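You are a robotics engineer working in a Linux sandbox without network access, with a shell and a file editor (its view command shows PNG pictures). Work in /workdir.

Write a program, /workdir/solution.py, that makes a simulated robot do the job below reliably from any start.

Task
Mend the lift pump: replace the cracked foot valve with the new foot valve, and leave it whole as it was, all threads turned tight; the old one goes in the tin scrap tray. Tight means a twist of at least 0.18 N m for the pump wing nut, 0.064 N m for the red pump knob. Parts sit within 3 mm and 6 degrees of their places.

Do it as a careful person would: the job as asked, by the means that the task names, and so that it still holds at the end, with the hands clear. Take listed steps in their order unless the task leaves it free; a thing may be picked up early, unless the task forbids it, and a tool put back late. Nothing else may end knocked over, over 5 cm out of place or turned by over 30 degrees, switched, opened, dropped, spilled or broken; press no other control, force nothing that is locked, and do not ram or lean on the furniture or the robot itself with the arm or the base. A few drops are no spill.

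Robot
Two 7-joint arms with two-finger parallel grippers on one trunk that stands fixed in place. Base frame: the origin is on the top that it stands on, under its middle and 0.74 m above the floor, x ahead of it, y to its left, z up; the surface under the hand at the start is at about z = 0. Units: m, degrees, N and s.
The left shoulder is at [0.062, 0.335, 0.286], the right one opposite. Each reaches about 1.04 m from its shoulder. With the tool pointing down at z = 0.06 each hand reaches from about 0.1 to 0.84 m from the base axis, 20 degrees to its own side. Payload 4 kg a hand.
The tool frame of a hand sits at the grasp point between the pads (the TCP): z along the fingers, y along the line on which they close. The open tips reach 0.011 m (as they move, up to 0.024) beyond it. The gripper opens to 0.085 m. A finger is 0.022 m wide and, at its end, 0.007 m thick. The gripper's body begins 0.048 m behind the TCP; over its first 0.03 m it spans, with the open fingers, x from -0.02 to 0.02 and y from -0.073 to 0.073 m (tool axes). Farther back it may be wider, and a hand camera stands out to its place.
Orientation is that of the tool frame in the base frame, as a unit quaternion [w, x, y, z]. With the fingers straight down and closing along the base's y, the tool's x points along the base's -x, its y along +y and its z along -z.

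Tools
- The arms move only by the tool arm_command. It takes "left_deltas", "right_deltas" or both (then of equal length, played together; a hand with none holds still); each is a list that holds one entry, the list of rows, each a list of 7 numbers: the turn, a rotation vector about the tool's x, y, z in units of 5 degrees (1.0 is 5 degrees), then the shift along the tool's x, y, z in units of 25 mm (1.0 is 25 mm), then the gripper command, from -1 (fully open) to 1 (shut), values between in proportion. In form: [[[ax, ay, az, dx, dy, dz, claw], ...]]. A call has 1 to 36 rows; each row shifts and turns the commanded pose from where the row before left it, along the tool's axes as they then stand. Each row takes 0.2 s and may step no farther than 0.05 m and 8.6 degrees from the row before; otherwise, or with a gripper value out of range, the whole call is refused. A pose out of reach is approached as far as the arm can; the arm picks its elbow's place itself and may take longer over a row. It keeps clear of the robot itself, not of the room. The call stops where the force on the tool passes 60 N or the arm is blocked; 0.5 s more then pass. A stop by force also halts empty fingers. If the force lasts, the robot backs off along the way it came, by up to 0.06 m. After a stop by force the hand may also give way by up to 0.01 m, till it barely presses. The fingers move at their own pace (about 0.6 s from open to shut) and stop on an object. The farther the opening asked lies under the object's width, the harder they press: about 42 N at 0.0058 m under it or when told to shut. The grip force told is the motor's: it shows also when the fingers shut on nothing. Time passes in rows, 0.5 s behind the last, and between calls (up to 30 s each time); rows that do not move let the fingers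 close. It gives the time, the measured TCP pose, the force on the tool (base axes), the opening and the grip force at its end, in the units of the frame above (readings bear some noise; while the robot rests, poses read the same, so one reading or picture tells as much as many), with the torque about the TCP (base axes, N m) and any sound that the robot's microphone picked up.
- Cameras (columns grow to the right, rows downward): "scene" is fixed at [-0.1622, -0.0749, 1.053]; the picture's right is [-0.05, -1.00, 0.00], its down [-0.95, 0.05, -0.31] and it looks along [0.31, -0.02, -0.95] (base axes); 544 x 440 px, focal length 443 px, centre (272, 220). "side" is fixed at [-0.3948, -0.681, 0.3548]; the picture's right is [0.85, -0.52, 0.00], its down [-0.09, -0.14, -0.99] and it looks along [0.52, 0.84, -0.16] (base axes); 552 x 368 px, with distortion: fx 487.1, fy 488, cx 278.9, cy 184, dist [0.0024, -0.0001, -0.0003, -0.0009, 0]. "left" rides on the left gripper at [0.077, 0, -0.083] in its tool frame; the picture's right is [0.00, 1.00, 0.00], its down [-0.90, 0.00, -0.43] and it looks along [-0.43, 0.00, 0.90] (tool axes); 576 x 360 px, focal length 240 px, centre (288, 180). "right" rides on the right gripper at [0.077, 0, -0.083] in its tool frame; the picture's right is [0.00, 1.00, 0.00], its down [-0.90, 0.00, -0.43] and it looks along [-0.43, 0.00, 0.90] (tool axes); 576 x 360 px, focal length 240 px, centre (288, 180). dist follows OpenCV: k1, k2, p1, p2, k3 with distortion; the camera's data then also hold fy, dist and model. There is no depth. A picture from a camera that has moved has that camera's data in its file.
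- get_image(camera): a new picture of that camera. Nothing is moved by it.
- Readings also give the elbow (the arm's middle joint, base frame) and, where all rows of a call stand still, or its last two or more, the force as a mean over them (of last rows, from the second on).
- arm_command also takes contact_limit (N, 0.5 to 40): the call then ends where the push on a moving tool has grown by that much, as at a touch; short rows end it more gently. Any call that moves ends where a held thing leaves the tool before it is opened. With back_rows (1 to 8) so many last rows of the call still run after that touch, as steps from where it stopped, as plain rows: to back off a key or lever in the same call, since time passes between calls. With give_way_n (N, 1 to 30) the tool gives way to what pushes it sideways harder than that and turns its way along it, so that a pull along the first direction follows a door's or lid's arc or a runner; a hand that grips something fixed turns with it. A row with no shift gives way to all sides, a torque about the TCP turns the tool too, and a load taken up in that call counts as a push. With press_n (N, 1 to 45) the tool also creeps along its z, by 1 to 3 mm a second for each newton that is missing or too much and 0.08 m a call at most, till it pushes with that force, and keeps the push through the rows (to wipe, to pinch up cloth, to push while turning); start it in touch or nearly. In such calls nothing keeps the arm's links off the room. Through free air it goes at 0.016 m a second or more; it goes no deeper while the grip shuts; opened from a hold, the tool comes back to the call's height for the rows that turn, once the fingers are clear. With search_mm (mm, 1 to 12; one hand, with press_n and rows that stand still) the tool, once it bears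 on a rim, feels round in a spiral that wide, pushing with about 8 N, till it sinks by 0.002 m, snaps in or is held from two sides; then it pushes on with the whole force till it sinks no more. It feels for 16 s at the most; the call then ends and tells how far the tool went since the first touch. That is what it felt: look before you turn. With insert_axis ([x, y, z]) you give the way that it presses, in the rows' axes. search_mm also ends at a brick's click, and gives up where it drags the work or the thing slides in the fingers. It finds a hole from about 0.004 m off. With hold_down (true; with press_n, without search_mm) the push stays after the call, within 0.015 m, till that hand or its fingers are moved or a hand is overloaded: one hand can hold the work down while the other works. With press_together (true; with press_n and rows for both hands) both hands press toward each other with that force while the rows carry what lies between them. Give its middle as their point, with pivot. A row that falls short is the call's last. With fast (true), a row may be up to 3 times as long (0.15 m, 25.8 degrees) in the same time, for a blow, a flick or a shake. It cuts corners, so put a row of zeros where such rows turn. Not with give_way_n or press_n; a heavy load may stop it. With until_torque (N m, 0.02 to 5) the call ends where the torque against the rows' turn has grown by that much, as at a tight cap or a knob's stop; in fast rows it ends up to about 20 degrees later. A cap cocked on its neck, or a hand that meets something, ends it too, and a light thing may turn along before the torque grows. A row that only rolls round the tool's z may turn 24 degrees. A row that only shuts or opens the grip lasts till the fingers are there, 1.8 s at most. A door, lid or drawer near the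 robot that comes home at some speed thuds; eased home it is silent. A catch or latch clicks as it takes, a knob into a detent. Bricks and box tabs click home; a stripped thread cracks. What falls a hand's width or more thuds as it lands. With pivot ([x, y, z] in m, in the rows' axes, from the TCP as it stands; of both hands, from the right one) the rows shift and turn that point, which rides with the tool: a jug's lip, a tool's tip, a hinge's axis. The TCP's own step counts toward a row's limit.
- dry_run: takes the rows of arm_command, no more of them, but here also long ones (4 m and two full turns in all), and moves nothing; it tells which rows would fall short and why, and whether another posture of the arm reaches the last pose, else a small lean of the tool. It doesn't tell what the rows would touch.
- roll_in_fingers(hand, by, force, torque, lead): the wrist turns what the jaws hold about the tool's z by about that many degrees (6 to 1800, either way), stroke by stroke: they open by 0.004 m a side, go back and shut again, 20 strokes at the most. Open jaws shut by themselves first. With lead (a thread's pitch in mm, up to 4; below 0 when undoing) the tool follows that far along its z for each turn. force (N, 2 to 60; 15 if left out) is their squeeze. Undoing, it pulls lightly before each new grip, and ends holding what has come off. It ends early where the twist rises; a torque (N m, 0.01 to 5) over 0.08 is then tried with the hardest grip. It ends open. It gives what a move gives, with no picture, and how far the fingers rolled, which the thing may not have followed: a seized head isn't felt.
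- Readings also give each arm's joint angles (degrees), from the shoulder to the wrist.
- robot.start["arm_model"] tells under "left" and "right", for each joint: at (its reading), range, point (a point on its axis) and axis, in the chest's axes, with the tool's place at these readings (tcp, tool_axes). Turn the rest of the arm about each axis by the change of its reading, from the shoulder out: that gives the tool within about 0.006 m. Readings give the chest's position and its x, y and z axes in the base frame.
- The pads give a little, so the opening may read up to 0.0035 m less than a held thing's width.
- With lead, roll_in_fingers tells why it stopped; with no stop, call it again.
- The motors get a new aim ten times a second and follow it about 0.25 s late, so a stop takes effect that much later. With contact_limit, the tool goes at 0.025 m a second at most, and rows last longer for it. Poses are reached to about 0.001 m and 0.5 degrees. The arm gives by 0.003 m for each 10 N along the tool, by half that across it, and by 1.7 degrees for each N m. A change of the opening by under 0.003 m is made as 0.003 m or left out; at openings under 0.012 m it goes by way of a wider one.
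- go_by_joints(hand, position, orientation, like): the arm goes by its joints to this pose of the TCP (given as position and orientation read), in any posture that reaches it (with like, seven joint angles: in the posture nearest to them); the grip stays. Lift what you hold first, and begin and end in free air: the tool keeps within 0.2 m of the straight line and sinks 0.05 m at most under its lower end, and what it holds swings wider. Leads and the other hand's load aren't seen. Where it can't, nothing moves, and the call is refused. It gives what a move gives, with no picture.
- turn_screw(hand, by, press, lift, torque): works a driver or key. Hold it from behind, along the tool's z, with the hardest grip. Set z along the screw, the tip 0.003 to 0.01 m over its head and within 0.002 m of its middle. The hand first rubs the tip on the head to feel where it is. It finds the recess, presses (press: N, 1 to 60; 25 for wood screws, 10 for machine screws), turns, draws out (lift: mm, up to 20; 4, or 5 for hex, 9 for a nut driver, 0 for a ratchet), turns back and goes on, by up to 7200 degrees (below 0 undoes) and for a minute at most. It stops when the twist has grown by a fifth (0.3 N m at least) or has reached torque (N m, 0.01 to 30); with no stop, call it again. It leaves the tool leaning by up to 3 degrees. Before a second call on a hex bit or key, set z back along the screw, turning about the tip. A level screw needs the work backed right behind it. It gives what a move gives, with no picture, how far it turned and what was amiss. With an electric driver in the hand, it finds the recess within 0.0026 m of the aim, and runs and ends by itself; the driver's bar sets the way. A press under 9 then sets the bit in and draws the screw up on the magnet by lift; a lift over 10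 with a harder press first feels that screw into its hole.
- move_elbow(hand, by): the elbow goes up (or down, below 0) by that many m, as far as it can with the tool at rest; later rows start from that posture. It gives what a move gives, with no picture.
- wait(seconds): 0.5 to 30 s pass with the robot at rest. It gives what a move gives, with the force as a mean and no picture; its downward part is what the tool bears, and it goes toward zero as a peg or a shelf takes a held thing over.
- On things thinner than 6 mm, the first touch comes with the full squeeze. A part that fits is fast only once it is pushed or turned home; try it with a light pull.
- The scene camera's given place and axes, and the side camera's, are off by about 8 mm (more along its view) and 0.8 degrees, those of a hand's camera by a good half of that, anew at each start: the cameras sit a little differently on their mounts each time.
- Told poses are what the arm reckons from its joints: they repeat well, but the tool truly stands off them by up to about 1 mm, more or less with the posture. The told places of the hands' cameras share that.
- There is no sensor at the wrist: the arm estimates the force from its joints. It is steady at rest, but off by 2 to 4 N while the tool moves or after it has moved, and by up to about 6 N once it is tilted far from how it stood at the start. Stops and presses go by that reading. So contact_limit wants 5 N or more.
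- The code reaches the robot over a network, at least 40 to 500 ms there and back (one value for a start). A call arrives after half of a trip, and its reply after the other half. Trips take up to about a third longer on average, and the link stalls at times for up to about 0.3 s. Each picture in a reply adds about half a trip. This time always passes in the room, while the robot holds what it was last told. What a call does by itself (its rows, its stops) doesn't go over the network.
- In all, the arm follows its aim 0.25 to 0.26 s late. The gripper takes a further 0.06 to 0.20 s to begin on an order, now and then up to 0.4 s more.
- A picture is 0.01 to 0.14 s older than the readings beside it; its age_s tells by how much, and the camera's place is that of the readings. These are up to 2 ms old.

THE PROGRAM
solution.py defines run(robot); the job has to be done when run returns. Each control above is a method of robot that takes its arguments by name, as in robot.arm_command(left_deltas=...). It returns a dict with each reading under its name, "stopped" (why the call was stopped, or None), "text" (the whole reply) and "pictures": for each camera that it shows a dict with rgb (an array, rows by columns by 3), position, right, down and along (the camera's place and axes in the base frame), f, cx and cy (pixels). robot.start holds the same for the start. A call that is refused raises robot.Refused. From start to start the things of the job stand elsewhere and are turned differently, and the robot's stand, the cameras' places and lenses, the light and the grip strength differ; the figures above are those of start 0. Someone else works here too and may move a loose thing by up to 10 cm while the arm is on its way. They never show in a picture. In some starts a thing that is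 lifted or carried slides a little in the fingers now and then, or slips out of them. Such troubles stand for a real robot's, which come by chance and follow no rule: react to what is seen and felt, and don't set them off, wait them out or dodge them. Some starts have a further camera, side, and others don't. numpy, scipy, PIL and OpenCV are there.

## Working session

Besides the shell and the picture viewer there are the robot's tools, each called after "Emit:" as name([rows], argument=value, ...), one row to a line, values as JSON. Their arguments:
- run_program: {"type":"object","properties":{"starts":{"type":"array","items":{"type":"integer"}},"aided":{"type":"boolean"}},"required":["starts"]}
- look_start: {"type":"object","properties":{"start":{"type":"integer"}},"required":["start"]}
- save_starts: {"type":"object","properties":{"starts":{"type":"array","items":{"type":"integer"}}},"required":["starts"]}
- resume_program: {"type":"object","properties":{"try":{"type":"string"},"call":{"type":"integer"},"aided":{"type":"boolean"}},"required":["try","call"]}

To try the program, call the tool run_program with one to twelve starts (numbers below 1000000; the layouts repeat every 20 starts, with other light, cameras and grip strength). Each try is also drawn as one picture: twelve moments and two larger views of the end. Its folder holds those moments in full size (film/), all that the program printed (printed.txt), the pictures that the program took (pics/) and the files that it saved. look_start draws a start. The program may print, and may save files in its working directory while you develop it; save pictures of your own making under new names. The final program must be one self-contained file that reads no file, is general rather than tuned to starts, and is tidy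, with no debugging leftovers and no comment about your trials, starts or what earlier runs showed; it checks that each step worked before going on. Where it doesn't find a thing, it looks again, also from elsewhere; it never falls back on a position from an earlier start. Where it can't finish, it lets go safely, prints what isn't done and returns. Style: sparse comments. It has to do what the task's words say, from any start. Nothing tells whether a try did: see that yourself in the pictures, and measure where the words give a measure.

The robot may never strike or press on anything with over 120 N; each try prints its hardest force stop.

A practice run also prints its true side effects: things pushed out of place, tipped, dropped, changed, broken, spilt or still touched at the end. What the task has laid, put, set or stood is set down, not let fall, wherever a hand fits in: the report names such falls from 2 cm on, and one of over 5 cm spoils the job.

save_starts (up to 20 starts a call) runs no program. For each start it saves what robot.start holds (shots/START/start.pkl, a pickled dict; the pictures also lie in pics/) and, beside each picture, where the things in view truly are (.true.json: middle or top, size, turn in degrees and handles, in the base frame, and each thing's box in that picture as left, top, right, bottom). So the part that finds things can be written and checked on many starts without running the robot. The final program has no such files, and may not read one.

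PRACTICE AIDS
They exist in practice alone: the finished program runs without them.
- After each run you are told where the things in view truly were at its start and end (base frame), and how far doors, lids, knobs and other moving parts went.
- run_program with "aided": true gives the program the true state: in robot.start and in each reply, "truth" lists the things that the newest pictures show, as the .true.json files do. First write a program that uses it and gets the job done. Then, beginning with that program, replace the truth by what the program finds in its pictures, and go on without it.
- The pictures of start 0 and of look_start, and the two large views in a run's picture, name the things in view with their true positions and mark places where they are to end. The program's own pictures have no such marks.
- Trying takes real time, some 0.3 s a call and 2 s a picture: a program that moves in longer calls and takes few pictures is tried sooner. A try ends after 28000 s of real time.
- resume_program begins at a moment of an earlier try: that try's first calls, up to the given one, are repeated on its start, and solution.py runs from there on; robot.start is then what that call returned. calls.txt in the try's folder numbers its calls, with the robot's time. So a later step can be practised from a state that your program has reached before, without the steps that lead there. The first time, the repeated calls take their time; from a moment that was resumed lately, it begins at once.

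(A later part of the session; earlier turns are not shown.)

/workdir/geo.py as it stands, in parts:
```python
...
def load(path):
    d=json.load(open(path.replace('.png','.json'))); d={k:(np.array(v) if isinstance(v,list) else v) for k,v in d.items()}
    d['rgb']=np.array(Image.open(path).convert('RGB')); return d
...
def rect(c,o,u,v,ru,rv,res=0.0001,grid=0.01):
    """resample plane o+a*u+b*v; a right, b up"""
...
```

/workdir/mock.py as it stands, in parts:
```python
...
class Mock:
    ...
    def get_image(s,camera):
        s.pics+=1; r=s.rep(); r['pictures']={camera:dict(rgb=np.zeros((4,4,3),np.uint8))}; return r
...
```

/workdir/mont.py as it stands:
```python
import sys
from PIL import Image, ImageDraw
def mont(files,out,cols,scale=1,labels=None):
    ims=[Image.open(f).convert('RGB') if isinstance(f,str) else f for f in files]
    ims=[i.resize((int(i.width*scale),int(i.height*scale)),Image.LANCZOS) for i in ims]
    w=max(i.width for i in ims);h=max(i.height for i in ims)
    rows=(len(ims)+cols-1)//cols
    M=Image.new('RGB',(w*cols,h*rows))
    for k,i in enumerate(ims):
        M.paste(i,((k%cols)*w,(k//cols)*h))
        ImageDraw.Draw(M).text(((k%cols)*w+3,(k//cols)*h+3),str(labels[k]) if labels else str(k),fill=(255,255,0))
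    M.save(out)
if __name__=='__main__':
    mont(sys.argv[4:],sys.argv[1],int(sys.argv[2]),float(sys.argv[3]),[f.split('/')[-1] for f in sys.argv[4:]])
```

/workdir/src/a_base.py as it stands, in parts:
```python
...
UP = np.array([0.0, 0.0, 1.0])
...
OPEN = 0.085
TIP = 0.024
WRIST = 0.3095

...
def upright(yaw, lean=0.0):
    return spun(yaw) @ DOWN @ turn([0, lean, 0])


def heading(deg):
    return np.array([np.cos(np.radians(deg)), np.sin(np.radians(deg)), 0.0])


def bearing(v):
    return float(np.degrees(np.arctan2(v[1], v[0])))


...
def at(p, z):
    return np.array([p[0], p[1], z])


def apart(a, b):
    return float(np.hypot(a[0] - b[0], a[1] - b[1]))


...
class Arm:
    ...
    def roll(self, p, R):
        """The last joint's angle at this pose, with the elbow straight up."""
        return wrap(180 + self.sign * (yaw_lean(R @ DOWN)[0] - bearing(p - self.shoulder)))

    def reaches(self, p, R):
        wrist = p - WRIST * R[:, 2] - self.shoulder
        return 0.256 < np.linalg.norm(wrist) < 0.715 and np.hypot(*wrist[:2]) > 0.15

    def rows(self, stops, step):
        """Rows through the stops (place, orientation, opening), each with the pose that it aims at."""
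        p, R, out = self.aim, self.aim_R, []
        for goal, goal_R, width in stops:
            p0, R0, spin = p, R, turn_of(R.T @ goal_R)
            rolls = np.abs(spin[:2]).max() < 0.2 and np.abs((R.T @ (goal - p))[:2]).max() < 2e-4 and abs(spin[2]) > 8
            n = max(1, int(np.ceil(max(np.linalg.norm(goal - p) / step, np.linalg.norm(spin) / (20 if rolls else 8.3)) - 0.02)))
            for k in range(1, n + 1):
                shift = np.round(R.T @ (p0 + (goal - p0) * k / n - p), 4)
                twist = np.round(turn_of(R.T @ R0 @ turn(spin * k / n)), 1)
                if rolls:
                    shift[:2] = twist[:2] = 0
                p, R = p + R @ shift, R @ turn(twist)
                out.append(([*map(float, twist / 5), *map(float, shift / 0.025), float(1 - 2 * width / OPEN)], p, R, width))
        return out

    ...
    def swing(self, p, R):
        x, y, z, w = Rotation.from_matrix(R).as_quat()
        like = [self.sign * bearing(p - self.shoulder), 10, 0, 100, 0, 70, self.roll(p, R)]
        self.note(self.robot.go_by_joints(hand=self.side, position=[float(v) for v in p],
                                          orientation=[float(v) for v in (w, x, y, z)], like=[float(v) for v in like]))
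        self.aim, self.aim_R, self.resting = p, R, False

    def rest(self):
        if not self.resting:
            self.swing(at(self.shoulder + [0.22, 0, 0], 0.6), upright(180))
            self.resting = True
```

Emit:
run_program(starts=[1,4,5,7], aided=true)

```text
start 1: the program crashed; ended at 0 s after 1 calls; force stops 0; side effects: none; picture: runs/018_start1/film.png
truly, at the start (base frame, m): new foot valve middle [0.295, -0.184, 0.011], turned 110.0 degrees; pump barrel middle [0.19, 0.055, 0.075], turned -90.0 degrees; pump plunger middle [0.21, 0.055, 0.119], turned -90.0 degrees; white rod guide middle [0.21, 0.055, 0.123], turned -90.0 degrees; pump cover middle [0.21, 0.055, 0.142], turned -90.0 degrees; pump wing nut middle [0.21, 0.111, 0.153], turned -90.0 degrees; pump wing nut middle [0.21, -0.001, 0.153], turned -90.0 degrees; red pump knob middle [0.21, 0.055, 0.195], turned -90.0 degrees; tin scrap tray top [0.182, 0.245, 0.004], turned -101.0 degrees; leaflet middle [0.532, 0.06, 0.133], turned -105.0 degrees; tin scrap tray middle [0.182, 0.245, 0.012], turned -101.0 degrees
truly, at the end (base frame, m): new foot valve middle [0.295, -0.184, 0.011], turned 110.0 degrees; pump barrel middle [0.19, 0.055, 0.075], turned -90.0 degrees; pump plunger middle [0.21, 0.055, 0.119], turned -90.0 degrees; white rod guide middle [0.21, 0.055, 0.123], turned -90.0 degrees; pump cover middle [0.21, 0.055, 0.142], turned -90.0 degrees; pump wing nut middle [0.21, 0.111, 0.153], turned -90.0 degrees; pump wing nut middle [0.21, -0.001, 0.153], turned -90.0 degrees; red pump knob middle [0.21, 0.055, 0.195], turned -90.0 degrees; tin scrap tray top [0.182, 0.245, 0.004], turned -101.0 degrees; leaflet middle [0.532, 0.06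, 0.133], turned -105.0 degrees; tin scrap tray middle [0.182, 0.245, 0.012], turned -101.0 degrees
Traceback (most recent call last):
  File "solution.py", line 642, in run
    job.run()
    ~~~~~~~^^
  File "solution.py", line 592, in run
    self.survey()
    ~~~~~~~~~~~^^
  File "solution.py", line 376, in survey
    arm.rest()
    ~~~~~~~~^^
  File "solution.py", line 154, in rest
    self.swing(at(self.shoulder + [0.22, 0, 0], 0.6), upright(180))
    ~~~~~~~~~~^^^^^^^^^^^^^^^^^^^^^^^^^^^^^^^^^^^^^^^^^^^^^^^^^^^^^
  File "solution.py", line 148, in swing
    self.note(self.robot.go_by_joints(hand=self.side, position=[float(v) for v in p],
              ~~~~~~~~~~~~~~~~~~~~~~~^^^^^^^^^^^^^^^^^^^^^^^^^^^^^^^^^^^^^^^^^^^^^^^^
Refused: it found no way there; nothing moved

start 4: the program crashed; ended at 0 s after 1 calls; force stops 0; side effects: none; picture: runs/018_start4/film.png
truly, at the start (base frame, m): new foot valve middle [0.261, -0.146, 0.011], turned 106.0 degrees; pump barrel middle [0.24, 0.105, 0.075], turned -90.0 degrees; pump plunger middle [0.26, 0.105, 0.119], turned -90.0 degrees; pump cover middle [0.26, 0.105, 0.142], turned -90.0 degrees; pump wing nut middle [0.26, 0.161, 0.153], turned -90.0 degrees; pump wing nut middle [0.26, 0.049, 0.153], turned -90.0 degrees; red pump knob middle [0.26, 0.105, 0.195], turned -90.0 degrees; tin scrap tray top [0.222, 0.343, 0.004], turned -75.0 degrees; leaflet middle [0.602, -0.002, 0.133], turned -75.0 degrees; tin scrap tray middle [0.222, 0.343, 0.012], turned -75.0 degrees
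truly, at the end (base frame, m): new foot valve middle [0.261, -0.146, 0.011], turned 106.0 degrees; pump barrel middle [0.24, 0.105, 0.075], turned -90.0 degrees; pump plunger middle [0.26, 0.105, 0.119], turned -90.0 degrees; pump cover middle [0.26, 0.105, 0.142], turned -90.0 degrees; pump wing nut middle [0.26, 0.161, 0.153], turned -90.0 degrees; pump wing nut middle [0.26, 0.049, 0.153], turned -90.0 degrees; red pump knob middle [0.26, 0.105, 0.195], turned -90.0 degrees; tin scrap tray top [0.222, 0.343, 0.004], turned -75.0 degrees; leaflet middle [0.602, -0.002, 0.133], turned -75.0 degrees; tin scrap tray middle [0.222, 0.343, 0.012], turned -75.0 degrees
Traceback (most recent call last):
  File "solution.py", line 642, in run
    job.run()
    ~~~~~~~^^
  File "solution.py", line 592, in run
    self.survey()
    ~~~~~~~~~~~^^
  File "solution.py", line 376, in survey
    arm.rest()
    ~~~~~~~~^^
  File "solution.py", line 154, in rest
    self.swing(at(self.shoulder + [0.22, 0, 0], 0.6), upright(180))
    ~~~~~~~~~~^^^^^^^^^^^^^^^^^^^^^^^^^^^^^^^^^^^^^^^^^^^^^^^^^^^^^
  File "solution.py", line 148, in swing
    self.note(self.robot.go_by_joints(hand=self.side, position=[float(v) for v in p],
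              ~~~~~~~~~~~~~~~~~~~~~~~^^^^^^^^^^^^^^^^^^^^^^^^^^^^^^^^^^^^^^^^^^^^^^^^
Refused: it found no way there; nothing moved

start 5: the program crashed; ended at 0 s after 1 calls; force stops 0; side effects: none; picture: runs/018_start5/film.png
truly, at the start (base frame, m): new foot valve middle [0.063, -0.11, 0.011], turned -47.0 degrees; pump barrel middle [0.19, 0.005, 0.075], turned -90.0 degrees; pump plunger middle [0.21, 0.005, 0.119], turned -90.0 degrees; white rod guide middle [0.21, 0.005, 0.123], turned -90.0 degrees; pump cover middle [0.21, 0.005, 0.142], turned -90.0 degrees; pump wing nut middle [0.21, 0.061, 0.153], turned -90.0 degrees; pump wing nut middle [0.21, -0.051, 0.153], turned -90.0 degrees; red pump knob middle [0.21, 0.005, 0.195], turned -90.0 degrees; tin scrap tray top [0.16, 0.197, 0.004], turned -58.0 degrees; leaflet middle [0.505, 0.006, 0.133], turned -97.0 degrees; tin scrap tray middle [0.16, 0.197, 0.012], turned -58.0 degrees
truly, at the end (base frame, m): new foot valve middle [0.063, -0.11, 0.011], turned -47.0 degrees; pump barrel middle [0.19, 0.005, 0.075], turned -90.0 degrees; pump plunger middle [0.21, 0.005, 0.119], turned -90.0 degrees; white rod guide middle [0.21, 0.005, 0.123], turned -90.0 degrees; pump cover middle [0.21, 0.005, 0.142], turned -90.0 degrees; pump wing nut middle [0.21, 0.061, 0.153], turned -90.0 degrees; pump wing nut middle [0.21, -0.051, 0.153], turned -90.0 degrees; red pump knob middle [0.21, 0.005, 0.195], turned -90.0 degrees; tin scrap tray top [0.16, 0.197, 0.004], turned -58.0 degrees; leaflet middle [0.505, 0.006, 0.133], turned -97.0 degrees; tin scrap tray middle [0.16, 0.197, 0.012], turned -58.0 degrees
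Traceback (most recent call last):
  File "solution.py", line 642, in run
    job.run()
    ~~~~~~~^^
  File "solution.py", line 592, in run
    self.survey()
    ~~~~~~~~~~~^^
  File "solution.py", line 376, in survey
    arm.rest()
    ~~~~~~~~^^
  File "solution.py", line 154, in rest
    self.swing(at(self.shoulder + [0.22, 0, 0], 0.6), upright(180))
    ~~~~~~~~~~^^^^^^^^^^^^^^^^^^^^^^^^^^^^^^^^^^^^^^^^^^^^^^^^^^^^^
  File "solution.py", line 148, in swing
    self.note(self.robot.go_by_joints(hand=self.side, position=[float(v) for v in p],
              ~~~~~~~~~~~~~~~~~~~~~~~^^^^^^^^^^^^^^^^^^^^^^^^^^^^^^^^^^^^^^^^^^^^^^^^
Refused: it found no way there; nothing moved

start 7: the program crashed; ended at 0 s after 1 calls; force stops 0; side effects: none; picture: runs/018_start7/film.png
truly, at the start (base frame, m): new foot valve middle [0.543, 0.237, 0.011], turned -44.0 degrees; pump barrel middle [0.455, 0.11, 0.075], turned -180.0 degrees; pump plunger middle [0.455, 0.09, 0.119], turned 180.0 degrees; pump cover middle [0.455, 0.09, 0.142], turned -180.0 degrees; pump wing nut middle [0.511, 0.09, 0.153], turned -180.0 degrees; pump wing nut middle [0.399, 0.09, 0.153], turned -180.0 degrees; red pump knob middle [0.455, 0.09, 0.195], turned 180.0 degrees; tin scrap tray top [0.634, 0.019, 0.004], turned 171.0 degrees; leaflet middle [0.47, -0.231, 0.133], turned 178.0 degrees; tin scrap tray middle [0.634, 0.019, 0.012], turned 171.0 degrees
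truly, at the end (base frame, m): new foot valve middle [0.543, 0.237, 0.011], turned -44.0 degrees; pump barrel middle [0.455, 0.11, 0.075], turned -180.0 degrees; pump plunger middle [0.455, 0.09, 0.119], turned 180.0 degrees; pump cover middle [0.455, 0.09, 0.142], turned -180.0 degrees; pump wing nut middle [0.511, 0.09, 0.153], turned -180.0 degrees; pump wing nut middle [0.399, 0.09, 0.153], turned -180.0 degrees; red pump knob middle [0.455, 0.09, 0.195], turned 180.0 degrees; tin scrap tray top [0.634, 0.019, 0.004], turned 171.0 degrees; leaflet middle [0.47, -0.231, 0.133], turned 178.0 degrees; tin scrap tray middle [0.634, 0.019, 0.012], turned 171.0 degrees
Traceback (most recent call last):
  File "solution.py", line 642, in run
    job.run()
    ~~~~~~~^^
  File "solution.py", line 592, in run
    self.survey()
    ~~~~~~~~~~~^^
  File "solution.py", line 376, in survey
    arm.rest()
    ~~~~~~~~^^
  File "solution.py", line 154, in rest
    self.swing(at(self.shoulder + [0.22, 0, 0], 0.6), upright(180))
    ~~~~~~~~~~^^^^^^^^^^^^^^^^^^^^^^^^^^^^^^^^^^^^^^^^^^^^^^^^^^^^^
  File "solution.py", line 148, in swing
    self.note(self.robot.go_by_joints(hand=self.side, position=[float(v) for v in p],
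              ~~~~~~~~~~~~~~~~~~~~~~~^^^^^^^^^^^^^^^^^^^^^^^^^^^^^^^^^^^^^^^^^^^^^^^^
Refused: it found no way there; nothing moved
```

```bash
cd /workdir && python3 - <<'E'
s=open('src/a_base.py').read()
old=s[s.index("    def reaches(self, p, R):"):s.index("    def rows(self, stops, step):")]
new='''    def posture(self, p, R):
        """The joint angles for this pose with the elbow straight up, and how far the wrist is from the shoulder."""
        wrist = p - WRIST * R[:, 2] - self.shoulder
        far, az = np.linalg.norm(wrist), bearing(wrist)
        upper = np.arctan2(np.hypot(*wrist[:2]), wrist[2]) - np.arccos(np.clip((UPPER**2 + far**2 - FORE**2) / (2 * UPPER * far), -1, 1))
        elbow = np.pi - np.arccos(np.clip((UPPER**2 + FORE**2 - far**2) / (2 * UPPER * FORE), -1, 1))
        forearm = np.sin(upper + elbow) * heading(az) + np.cos(upper + elbow) * UP
        bend = np.arccos(np.clip(forearm @ R[:, 2], -1, 1))
        return [self.sign * az, np.degrees(upper), 0, np.degrees(elbow), 0, np.degrees(bend), self.roll(p, R)], far

    def reaches(self, p, R):
        joints, far = self.posture(p, R)
        return 0.256 < far < 0.718 and joints[5] < 113 and apart(p - WRIST * R[:, 2], self.shoulder) > 0.14

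'''
s=s.replace(old,new).replace("WRIST = 0.3095","UPPER, FORE, WRIST = 0.4208, 0.3143, 0.3095")
s=s.replace("        like = [self.sign * bearing(p - self.shoulder), 10, 0, 100, 0, 70, self.roll(p, R)]\n","        like = self.posture(p, R)[0]\n")
s=s.replace("self.swing(at(self.shoulder + [0.22, 0, 0], 0.6), upright(180))","self.swing(at(self.shoulder + [0.06, 0, 0], 0.44), upright(180))")
open('src/a_base.py','w').write(s)
E
cat > e2.py <<'E'

def run(robot):
    arms=[Arm(robot,'right'),Arm(robot,'left')]
    for A in arms:
        try:
            A.rest(); print(A.side,A.reply['time_s'],A.p,A.joints,A.reply['stopped'])
        except robot.Refused as e: print('refused',e)
    robot.get_image(camera='scene'); robot.get_image(camera='side')
    A=arms[0]
    for p,y in (([.3,-.1,.36],120),([.3,-.1,.36],-60)):
        try:
            A.swing(np.array(p),upright(y)); print(A.side,A.reply['time_s'],A.p,A.joints,A.posture(A.p,A.R))
        except robot.Refused as e: print('refused',e)
    rows=[r[0] for r in A.rows([(np.array([.1,-.25,.03]),upright(-60),OPEN)],.045)]
    r=robot.dry_run(right_deltas=[rows]); print({k:v for k,v in r.items() if k!='truth'})
    A.rest(); print(A.side,A.reply['time_s'],A.p,A.joints)
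E
cat src/a_base.py e2.py > solution.py
```

```text
(no output)
```

Emit:
run_program(starts=[0,7], aided=true)

```text
start 0: the program ran to its end; ended at 36 s after 8 calls; force stops 0; side effects: none; picture: runs/019_start0/film.png
truly, at the start (base frame, m): new foot valve middle [0.031, -0.11, 0.011], turned -149.0 degrees; pump barrel middle [0.19, -0.045, 0.075], turned -90.0 degrees; pump plunger middle [0.21, -0.045, 0.119], turned -90.0 degrees; white rod guide middle [0.21, -0.045, 0.123], turned -90.0 degrees; pump cover middle [0.21, -0.045, 0.142], turned -90.0 degrees; pump wing nut middle [0.21, 0.011, 0.153], turned -90.0 degrees; pump wing nut middle [0.21, -0.101, 0.153], turned -90.0 degrees; red pump knob middle [0.21, -0.045, 0.195], turned -90.0 degrees; tin scrap tray top [0.3, 0.136, 0.004], turned -111.0 degrees; leaflet middle [0.575, 0.014, 0.133], turned -99.0 degrees; tin scrap tray middle [0.3, 0.136, 0.012], turned -111.0 degrees
truly, at the end (base frame, m): new foot valve middle [0.031, -0.11, 0.011], turned -149.0 degrees; pump barrel middle [0.19, -0.045, 0.075], turned -90.0 degrees; pump plunger middle [0.21, -0.045, 0.119], turned -90.0 degrees; white rod guide middle [0.21, -0.045, 0.123], turned -90.0 degrees; pump cover middle [0.21, -0.045, 0.142], turned -90.0 degrees; pump wing nut middle [0.21, 0.011, 0.153], turned -90.0 degrees; pump wing nut middle [0.21, -0.101, 0.153], turned -90.0 degrees; red pump knob middle [0.21, -0.045, 0.195], turned -90.0 degrees; tin scrap tray top [0.3, 0.136, 0.004], turned -111.0 degrees
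right 8.3 [ 0.1223 -0.3347  0.4405] [0.0, -33.5, 1.2, 102.4, 0.7, 110.9, 1.2] None
left 15.9 [0.1216 0.3347 0.4404] [-0.1, -33.6, 0.9, 102.4, 0.7, 110.9, 1.3] None
right 22.1 [ 0.3    -0.1     0.3597] [36.9, 3.0, -7.0, 93.8, 0.3, 83.3, -103.7] ([44.534456342196584, np.float64(3.067672776918207), 0, np.float64(93.69253718903366), 0, np.float64(83.27060926166425), -104.3822487859793], np.float64(0.5087452759340674))
right 31.8 [ 0.3003 -0.1003  0.3597] [40.6, 2.8, -2.9, 94.0, -0.1, 83.1, 76.4] ([44.405016318688645, np.float64(2.906387639952905), 0, np.float64(93.86560761154152), 0, np.float64(83.0380361177323), 75.3354227986346], np.float64(0.5079611076746257))
{'stopped': None, 'text': 'right hand would fall short: row 7, 8, 9, 10 (row 7: joint 4 at its end (1 is at the shoulder); short by 0.02 m and 0.0 degrees; no clear posture reaches the last pose from here)', 'right hand would fall short': 'row 7, 8, 9, 10 (row 7: joint 4 at its end (1 is at the shoulder); short by 0.02 m and 0.0 degrees; no clear posture reaches the last pose from here)', 'pictures': {}}
right 36.4 [ 0.1223 -0.3351  0.4402] [0.1, -33.5, 1.2, 102.5, 0.7, 110.9, 1.2]

start 7: the program ran to its end; ended at 38 s after 8 calls; force stops 0; side effects: none; picture: runs/019_start7/film.png
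truly, at the start (base frame, m): new foot valve middle [0.543, 0.237, 0.011], turned -44.0 degrees; pump barrel middle [0.455, 0.11, 0.075], turned -180.0 degrees; pump plunger middle [0.455, 0.09, 0.119], turned 180.0 degrees; pump cover middle [0.455, 0.09, 0.142], turned -180.0 degrees; pump wing nut middle [0.511, 0.09, 0.153], turned -180.0 degrees; pump wing nut middle [0.399, 0.09, 0.153], turned -180.0 degrees; red pump knob middle [0.455, 0.09, 0.195], turned 180.0 degrees; tin scrap tray top [0.634, 0.019, 0.004], turned 171.0 degrees; leaflet middle [0.47, -0.231, 0.133], turned 178.0 degrees; tin scrap tray middle [0.634, 0.019, 0.012], turned 171.0 degrees
truly, at the end (base frame, m): new foot valve middle [0.543, 0.237, 0.011], turned -44.0 degrees; pump barrel middle [0.455, 0.11, 0.075], turned -180.0 degrees; pump plunger middle [0.455, 0.09, 0.119], turned 180.0 degrees; pump cover middle [0.455, 0.09, 0.142], turned -180.0 degrees; pump wing nut middle [0.511, 0.09, 0.153], turned -180.0 degrees; pump wing nut middle [0.399, 0.09, 0.153], turned -180.0 degrees; red pump knob middle [0.455, 0.09, 0.195], turned 180.0 degrees; tin scrap tray top [0.634, 0.019, 0.004], turned 171.0 degrees; leaflet middle [0.47, -0.231, 0.133], turned 178.0 degrees
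right 7.9 [ 0.122  -0.3347  0.4394] [0.0, -33.6, 1.4, 102.6, 0.5, 110.8, 1.5] None
left 17.3 [0.1216 0.3351 0.44  ] [-0.2, -33.6, 0.9, 102.5, 0.8, 110.9, 1.3] None
right 23.9 [ 0.3    -0.1001  0.3598] [36.7, 2.9, -7.3, 93.9, 0.4, 83.2, -104.0] ([44.59624377217109, np.float64(2.953200045613214), 0, np.float64(93.7967580456511), 0, np.float64(83.13956489046781), -104.62587008401431], np.float64(0.5082731856962807))
right 33.8 [ 0.3    -0.0997  0.36  ] [38.1, 2.8, -5.9, 93.9, 0.3, 83.1, 76.0] ([44.616932258124706, np.float64(2.907218031718783), 0, np.float64(93.80953735656298), 0, np.float64(83.06227074717836), 75.32539194861579], np.float64(0.5082152728363658))
{'stopped': None, 'text': 'right hand would fall short: row 7, 8, 9, 10 (row 7: joint 4 at its end (1 is at the shoulder); short by 0.02 m and 0.0 degrees; no clear posture reaches the last pose from here)', 'right hand would fall short': 'row 7, 8, 9, 10 (row 7: joint 4 at its end (1 is at the shoulder); short by 0.02 m and 0.0 degrees; no clear posture reaches the last pose from here)', 'pictures': {}}
right 37.8 [ 0.2348 -0.272   0.4254] [13.5, -17.6, -2.7, 98.8, -0.8, 98.6, 36.2]
```

View /workdir/runs/019_start7/film.png

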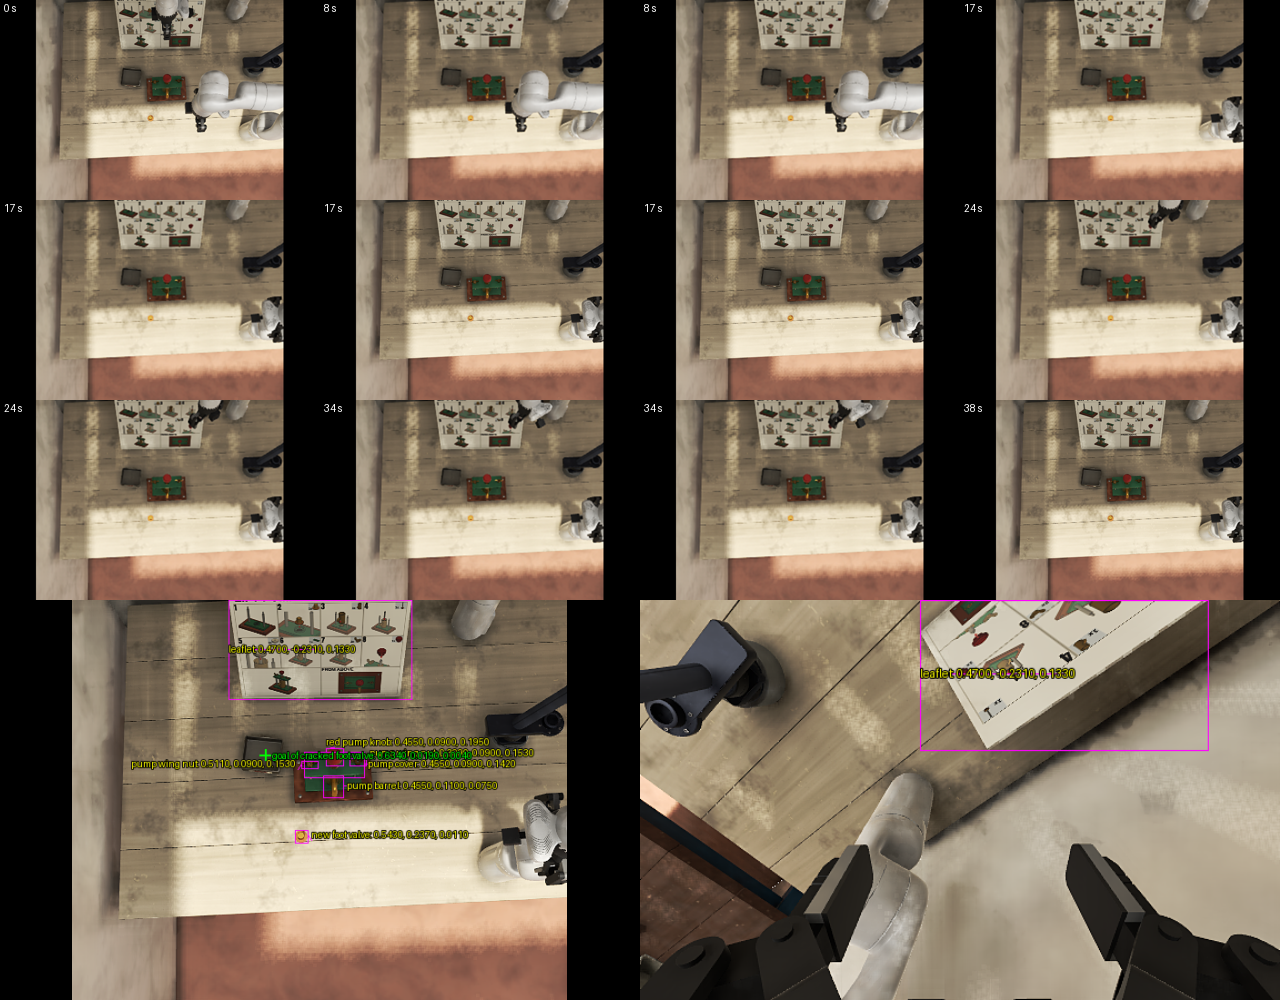

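```bash
cd /workdir && cat runs/019_start7/calls.txt; ls runs/019_start7 runs/019_start7/film
```

```text
1 7.9 s go_by_joints
2 17.3 s go_by_joints
3 17.5 s get_image
4 17.7 s get_image
5 23.9 s go_by_joints
6 33.8 s go_by_joints
7 34.0 s dry_run
8 37.8 s go_by_joints
runs/019_start7:
calls.txt
film
film.png
pics
printed.txt
solution.py

runs/019_start7/film:
00_0s.png
01_8s.png
02_8s.png
03_17s.png
04_17s.png
05_17s.png
06_17s.png
07_24s.png
08_24s.png
09_34s.png
10_34s.png
11_38s.png
```

```bash
cd /workdir && python3 - <<'E'
from geo import *
from mont import mont
from PIL import Image
ims=[]
for s,cam in [(0,'scene'),(0,'left'),(3,'scene'),(3,'right'),(7,'scene'),(7,'right'),(10,'scene'),(10,'right'),(2,'scene'),(5,'scene'),(11,'scene'),(14,'scene')]:
    c=load('shots/%d/pics/000_%s.png'%(s,cam))
    im=rect(c,[0,0,0],[0,-1,0],[1,0,0],(-.8,.7),(-.3,1.0),res=.0032,grid=.1)
    ims.append(Image.fromarray(im))
mont(ims,'v/a.png',4,1,['0','0l','3','3r','7','7r','10','10r','2','5','11','14'])
E
```

```text
(no output)
```

View /workdir/v/a.png

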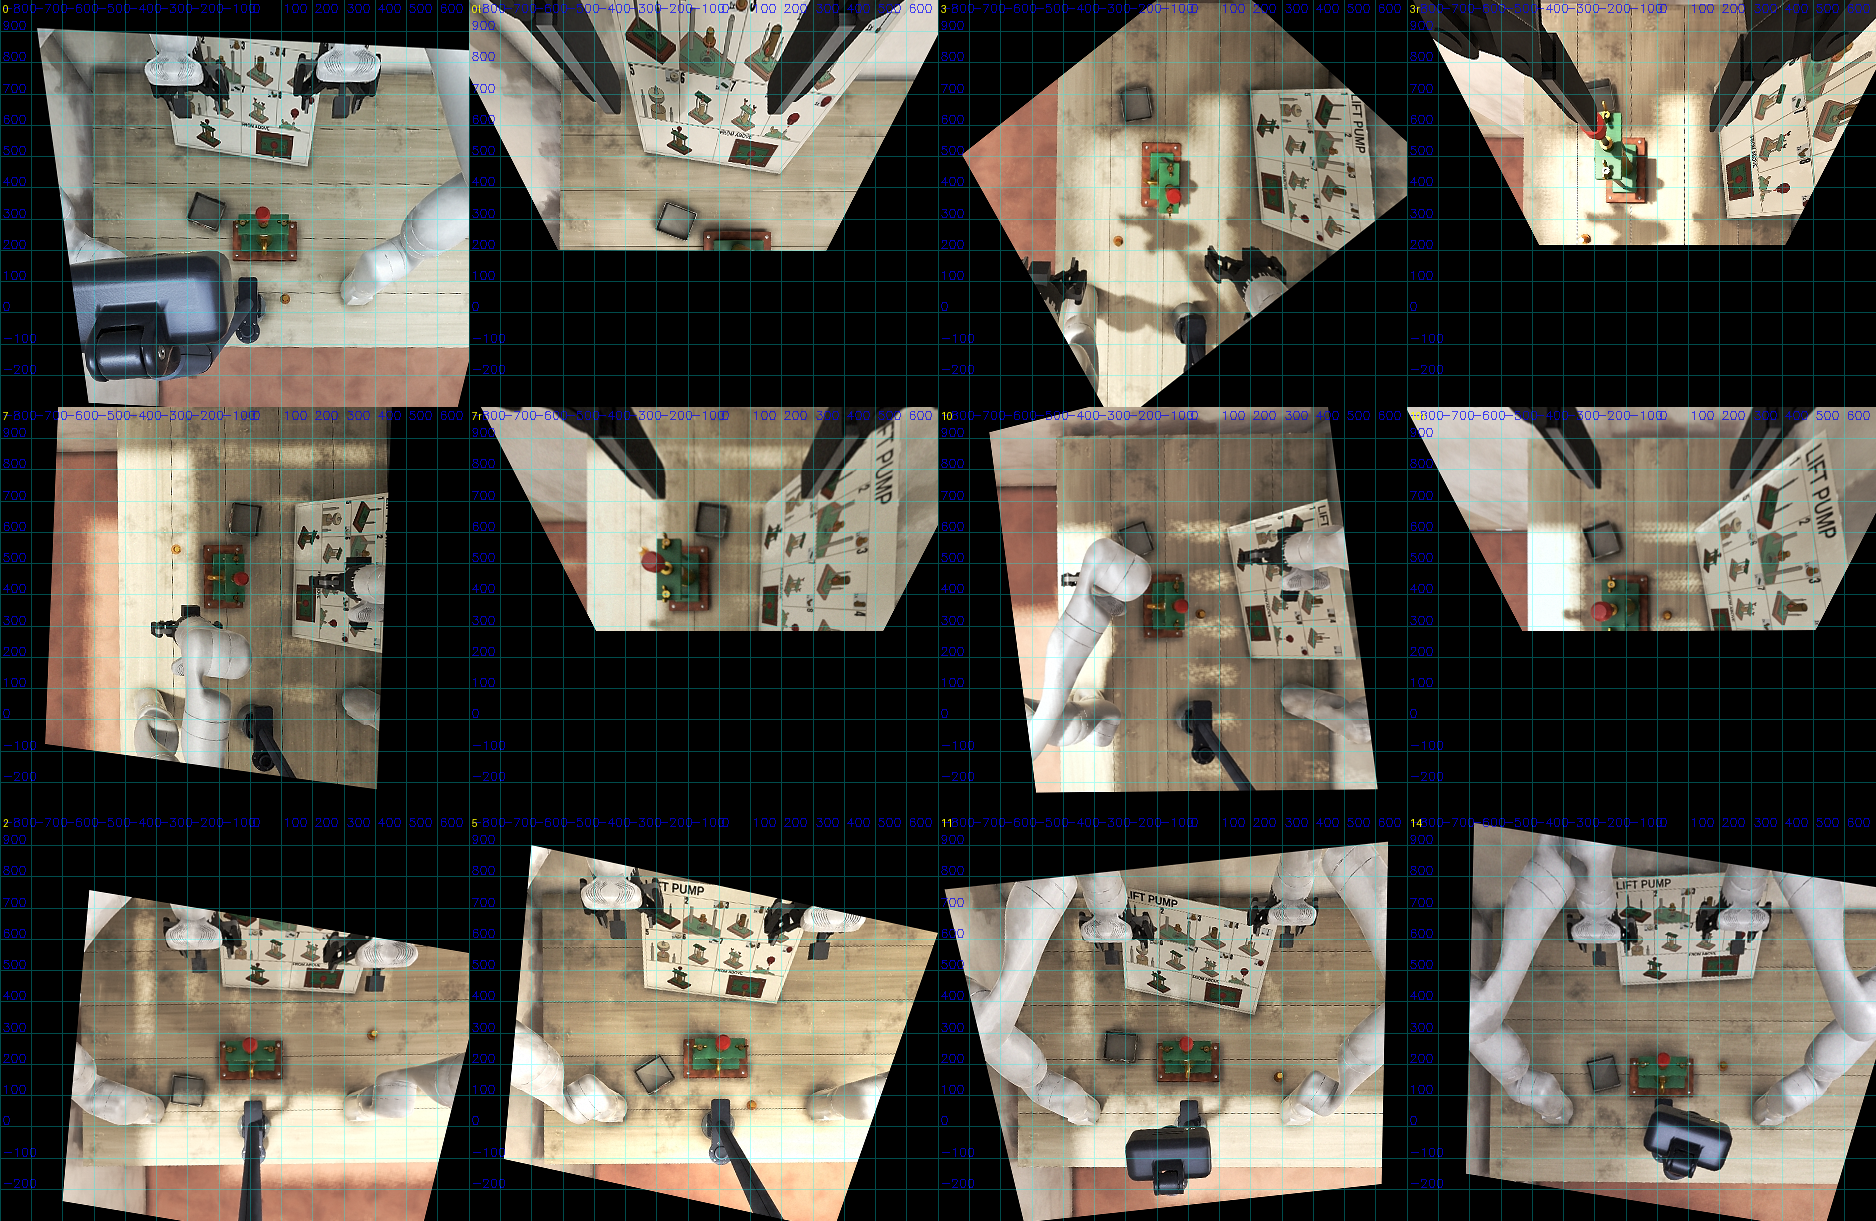

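```bash
cd /workdir && cat > e2.py <<'E'

def run(robot):
    A=Arm(robot,'right')
    A.rest(); print(A.reply['text'])
    robot.get_image(camera='side')
E
cat src/a_base.py e2.py > solution.py
```

```text
(no output)
```

Emit:
resume_program(try="019_start7", call=6, aided=true)

```text
start 7: the program ran to its end; ended at 38 s after 2 calls; force stops 0; side effects: none; picture: runs/020_start7/film.png
truly, at the start (base frame, m): new foot valve middle [0.543, 0.237, 0.011], turned -44.0 degrees; pump barrel middle [0.455, 0.11, 0.075], turned -180.0 degrees; pump plunger middle [0.455, 0.09, 0.119], turned 180.0 degrees; pump cover middle [0.455, 0.09, 0.142], turned -180.0 degrees; pump wing nut middle [0.511, 0.09, 0.153], turned -180.0 degrees; pump wing nut middle [0.399, 0.09, 0.153], turned -180.0 degrees; red pump knob middle [0.455, 0.09, 0.195], turned 180.0 degrees; tin scrap tray top [0.634, 0.019, 0.004], turned 171.0 degrees; leaflet middle [0.47, -0.231, 0.133], turned 178.0 degrees; tin scrap tray middle [0.634, 0.019, 0.012], turned 171.0 degrees
truly, at the end (base frame, m): new foot valve middle [0.543, 0.237, 0.011], turned -44.0 degrees; pump barrel middle [0.455, 0.11, 0.075], turned -180.0 degrees; pump plunger middle [0.455, 0.09, 0.119], turned 180.0 degrees; pump cover middle [0.455, 0.09, 0.142], turned -180.0 degrees; pump wing nut middle [0.511, 0.09, 0.153], turned -180.0 degrees; pump wing nut middle [0.399, 0.09, 0.153], turned -180.0 degrees; red pump knob middle [0.455, 0.09, 0.195], turned 180.0 degrees; tin scrap tray top [0.634, 0.019, 0.004], turned 171.0 degrees; leaflet middle [0.47, -0.231, 0.133], turned 178.0 degrees
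time_s: 37.7
left_position: [0.1218, 0.335, 0.4397]
left_orientation: [-0.002, 1.0, 0.0, 0.001]
left_wrist_force: [-0.7, -0.2, 0.3]
left_ft_torque: [0.09, 0.05, 0.1]
left_finger_gap: 0.0853
left_grasp_force: 0.1
left_joint angles: [-0.2, -33.5, 1.0, 102.5, 0.8, 110.9, 1.3]
left_elbow: [-0.1719, 0.335, 0.6371]
right_position: [0.2283, -0.2796, 0.4274]
right_orientation: [0.0, 0.911, 0.412, 0.0]
right_wrist_force: [0.0, 1.2, 2.6]
right_ft_torque: [-0.15, 0.35, 0.13]
right_finger_gap: 0.0853
right_grasp_force: 0.2
right_joint angles: [12.5, -18.6, -2.1, 99.0, -0.7, 99.6, 34.2]
right_elbow: [-0.0699, -0.3642, 0.6851]
the right upper arm leant on something, up to 46 N
chest position: [0.0, 0.0001, 0.2858]
chest axes: [[1.0, 0.0, 0.0], [0.0, 1.0, 0.0], [0.0, 0.0, 1.0]]
hardest press of base, trunk or arm so far: 46 N
stops so far: 1
stopped (right hand): the arm was blocked; the commanded pose is now the measured one
```

```bash
cd /workdir; ls; ls src runs; cat src/a_base.py
```

```text
base.py
dbg.py
e1.py
e2.py
geo.py
lay.py
lib0.py
mock.py
mont.py
pics
runs
shots
solution.py
src
start0
summ.py
v
runs:
002_start0
003_start0
004_start0
005_start0
006_start0
007_start0
008_start0
009_start0
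010_start0
011_start0
012_start0
013_start0
013_start100
013_start20
013_start40
013_start60
013_start80
014_start0
015_start0
016_start0
017_start0
018_start1
018_start4
018_start5
018_start7
019_start0
019_start7
020_start7

src:
a_base.py
b_room.py
c_truth.py
d_job.py
import re

import cv2
import numpy as np
from scipy.spatial.transform import Rotation

UP = np.array([0.0, 0.0, 1.0])
DOWN = np.diag([-1.0, 1.0, -1.0])
OPEN = 0.085
TIP = 0.024
UPPER, FORE, WRIST = 0.4208, 0.3143, 0.3095


class Failed(Exception):
    pass


class Lost(Failed):
    pass


def turn(vector):
    return Rotation.from_rotvec(np.radians(vector)).as_matrix()


def turn_of(R):
    return np.degrees(Rotation.from_matrix(R).as_rotvec())


def spun(yaw):
    return turn(UP * yaw)


def upright(yaw, lean=0.0):
    return spun(yaw) @ DOWN @ turn([0, lean, 0])


def heading(deg):
    return np.array([np.cos(np.radians(deg)), np.sin(np.radians(deg)), 0.0])


def bearing(v):
    return float(np.degrees(np.arctan2(v[1], v[0])))


def wrap(deg, span=360.0):
    return (deg + span / 2) % span - span / 2


def at(p, z):
    return np.array([p[0], p[1], z])


def apart(a, b):
    return float(np.hypot(a[0] - b[0], a[1] - b[1]))


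def tilt(R):
    return float(np.degrees(np.arccos(np.clip(R[2, 2], -1, 1))))


def yaw_lean(R):
    """Splits an orientation into a turn about the vertical and a following lean."""
    axis = np.cross(UP, R[:, 2])
    lean = axis / max(np.linalg.norm(axis), 1e-9) * tilt(R)
    return bearing((turn(-lean) @ R)[:, 0]), lean


def nearest_on(a, b, p):
    return a + (b - a) * np.clip((p - a) @ (b - a) / max((b - a) @ (b - a), 1e-12), 0, 1)


class Arm:
    def __init__(self, robot, side):
        self.robot, self.side = robot, side
        self.sign = 1 if side == 'right' else -1
        self.shoulder = np.array([0.062, -0.335 * self.sign, 0.286])
        self.note(robot.start)
        self.aim, self.aim_R = self.p, self.R
        self.width, self.load, self.resting = OPEN, None, False
        self.rows_done = 0

    def note(self, reply):
        s = self.side
        w, x, y, z = reply[s + '_orientation']
        self.p, self.R = np.array(reply[s + '_position'], float), Rotation.from_quat([x, y, z, w]).as_matrix()
        self.force = np.array(reply[s + '_wrist_force'], float)
        self.gap, self.joints = reply[s + '_finger_gap'], reply[s + '_joint angles']
        self.reply = reply
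        return reply

    def roll(self, p, R):
        """The last joint's angle at this pose, with the elbow straight up."""
        return wrap(180 + self.sign * (yaw_lean(R @ DOWN)[0] - bearing(p - self.shoulder)))

    def posture(self, p, R):
        """The joint angles for this pose with the elbow straight up, and how far the wrist is from the shoulder."""
        wrist = p - WRIST * R[:, 2] - self.shoulder
        far, az = np.linalg.norm(wrist), bearing(wrist)
        upper = np.arctan2(np.hypot(*wrist[:2]), wrist[2]) - np.arccos(np.clip((UPPER**2 + far**2 - FORE**2) / (2 * UPPER * far), -1, 1))
        elbow = np.pi - np.arccos(np.clip((UPPER**2 + FORE**2 - far**2) / (2 * UPPER * FORE), -1, 1))
        forearm = np.sin(upper + elbow) * heading(az) + np.cos(upper + elbow) * UP
        bend = np.arccos(np.clip(forearm @ R[:, 2], -1, 1))
        return [self.sign * az, np.degrees(upper), 0, np.degrees(elbow), 0, np.degrees(bend), self.roll(p, R)], far

    def reaches(self, p, R):
        joints, far = self.posture(p, R)
        return 0.256 < far < 0.718 and joints[5] < 113 and apart(p - WRIST * R[:, 2], self.shoulder) > 0.14

    def rows(self, stops, step):
        """Rows through the stops (place, orientation, opening), each with the pose that it aims at."""
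        p, R, out = self.aim, self.aim_R, []
        for goal, goal_R, width in stops:
            p0, R0, spin = p, R, turn_of(R.T @ goal_R)
            rolls = np.abs(spin[:2]).max() < 0.2 and np.abs((R.T @ (goal - p))[:2]).max() < 2e-4 and abs(spin[2]) > 8
            n = max(1, int(np.ceil(max(np.linalg.norm(goal - p) / step, np.linalg.norm(spin) / (20 if rolls else 8.3)) - 0.02)))
            for k in range(1, n + 1):
                shift = np.round(R.T @ (p0 + (goal - p0) * k / n - p), 4)
                twist = np.round(turn_of(R.T @ R0 @ turn(spin * k / n)), 1)
                if rolls:
                    shift[:2] = twist[:2] = 0
                p, R = p + R @ shift, R @ turn(twist)
                out.append(([*map(float, twist / 5), *map(float, shift / 0.025), float(1 - 2 * width / OPEN)], p, R, width))
        return out

    def follow(self, stops, step=0.045, **options):
        """Moves through the stops; returns why the move was cut short, or None."""
        rows = self.rows(stops, step)
        self.resting = False
        for first in range(0, len(rows), 36):
            part = rows[first:first + 36]
            why = self.note(self.robot.arm_command(**{self.side + '_deltas': [[r[0] for r in part]]}, **options))['stopped']
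            row = re.search(r'row (\d+)', why or '')
            n = min(int(row.group(1)), len(part)) if row else len(part)
            line = [self.aim] + [r[1] for r in part]
            _, self.aim, self.aim_R, self.width = part[n - 1]
            self.rows_done = first + n
            if why and "on the row's line" in why:
                near = [nearest_on(line[i - 1], line[i], self.p) for i in range(max(1, n - 3), n + 1)]
                self.aim = min(near, key=lambda q: np.linalg.norm(q - self.p))
            elif why or 'press_n' in options:
                self.aim, self.aim_R = self.p, self.R
            elif np.linalg.norm(self.p - self.aim) > 0.012:
                self.aim, self.aim_R, why = self.p, self.R, 'fell short'
            if why:
                if self.load and 'left the tool' in why:
                    raise Lost(self.load.name + ' slipped out')
                return why
        return None

    def go(self, p=None, R=None, width=None, **options):
        return self.follow([(self.aim if p is None else p, self.aim_R if R is None else R,
                             self.width if width is None else width)], **options)

    def swing(self, p, R):
        x, y, z, w = Rotation.from_matrix(R).as_quat()
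        like = self.posture(p, R)[0]
        self.note(self.robot.go_by_joints(hand=self.side, position=[float(v) for v in p],
                                          orientation=[float(v) for v in (w, x, y, z)], like=[float(v) for v in like]))
        self.aim, self.aim_R, self.resting = p, R, False

    def rest(self):
        if not self.resting:
            self.swing(at(self.shoulder + [0.06, 0, 0], 0.44), upright(180))
            self.resting = True
```

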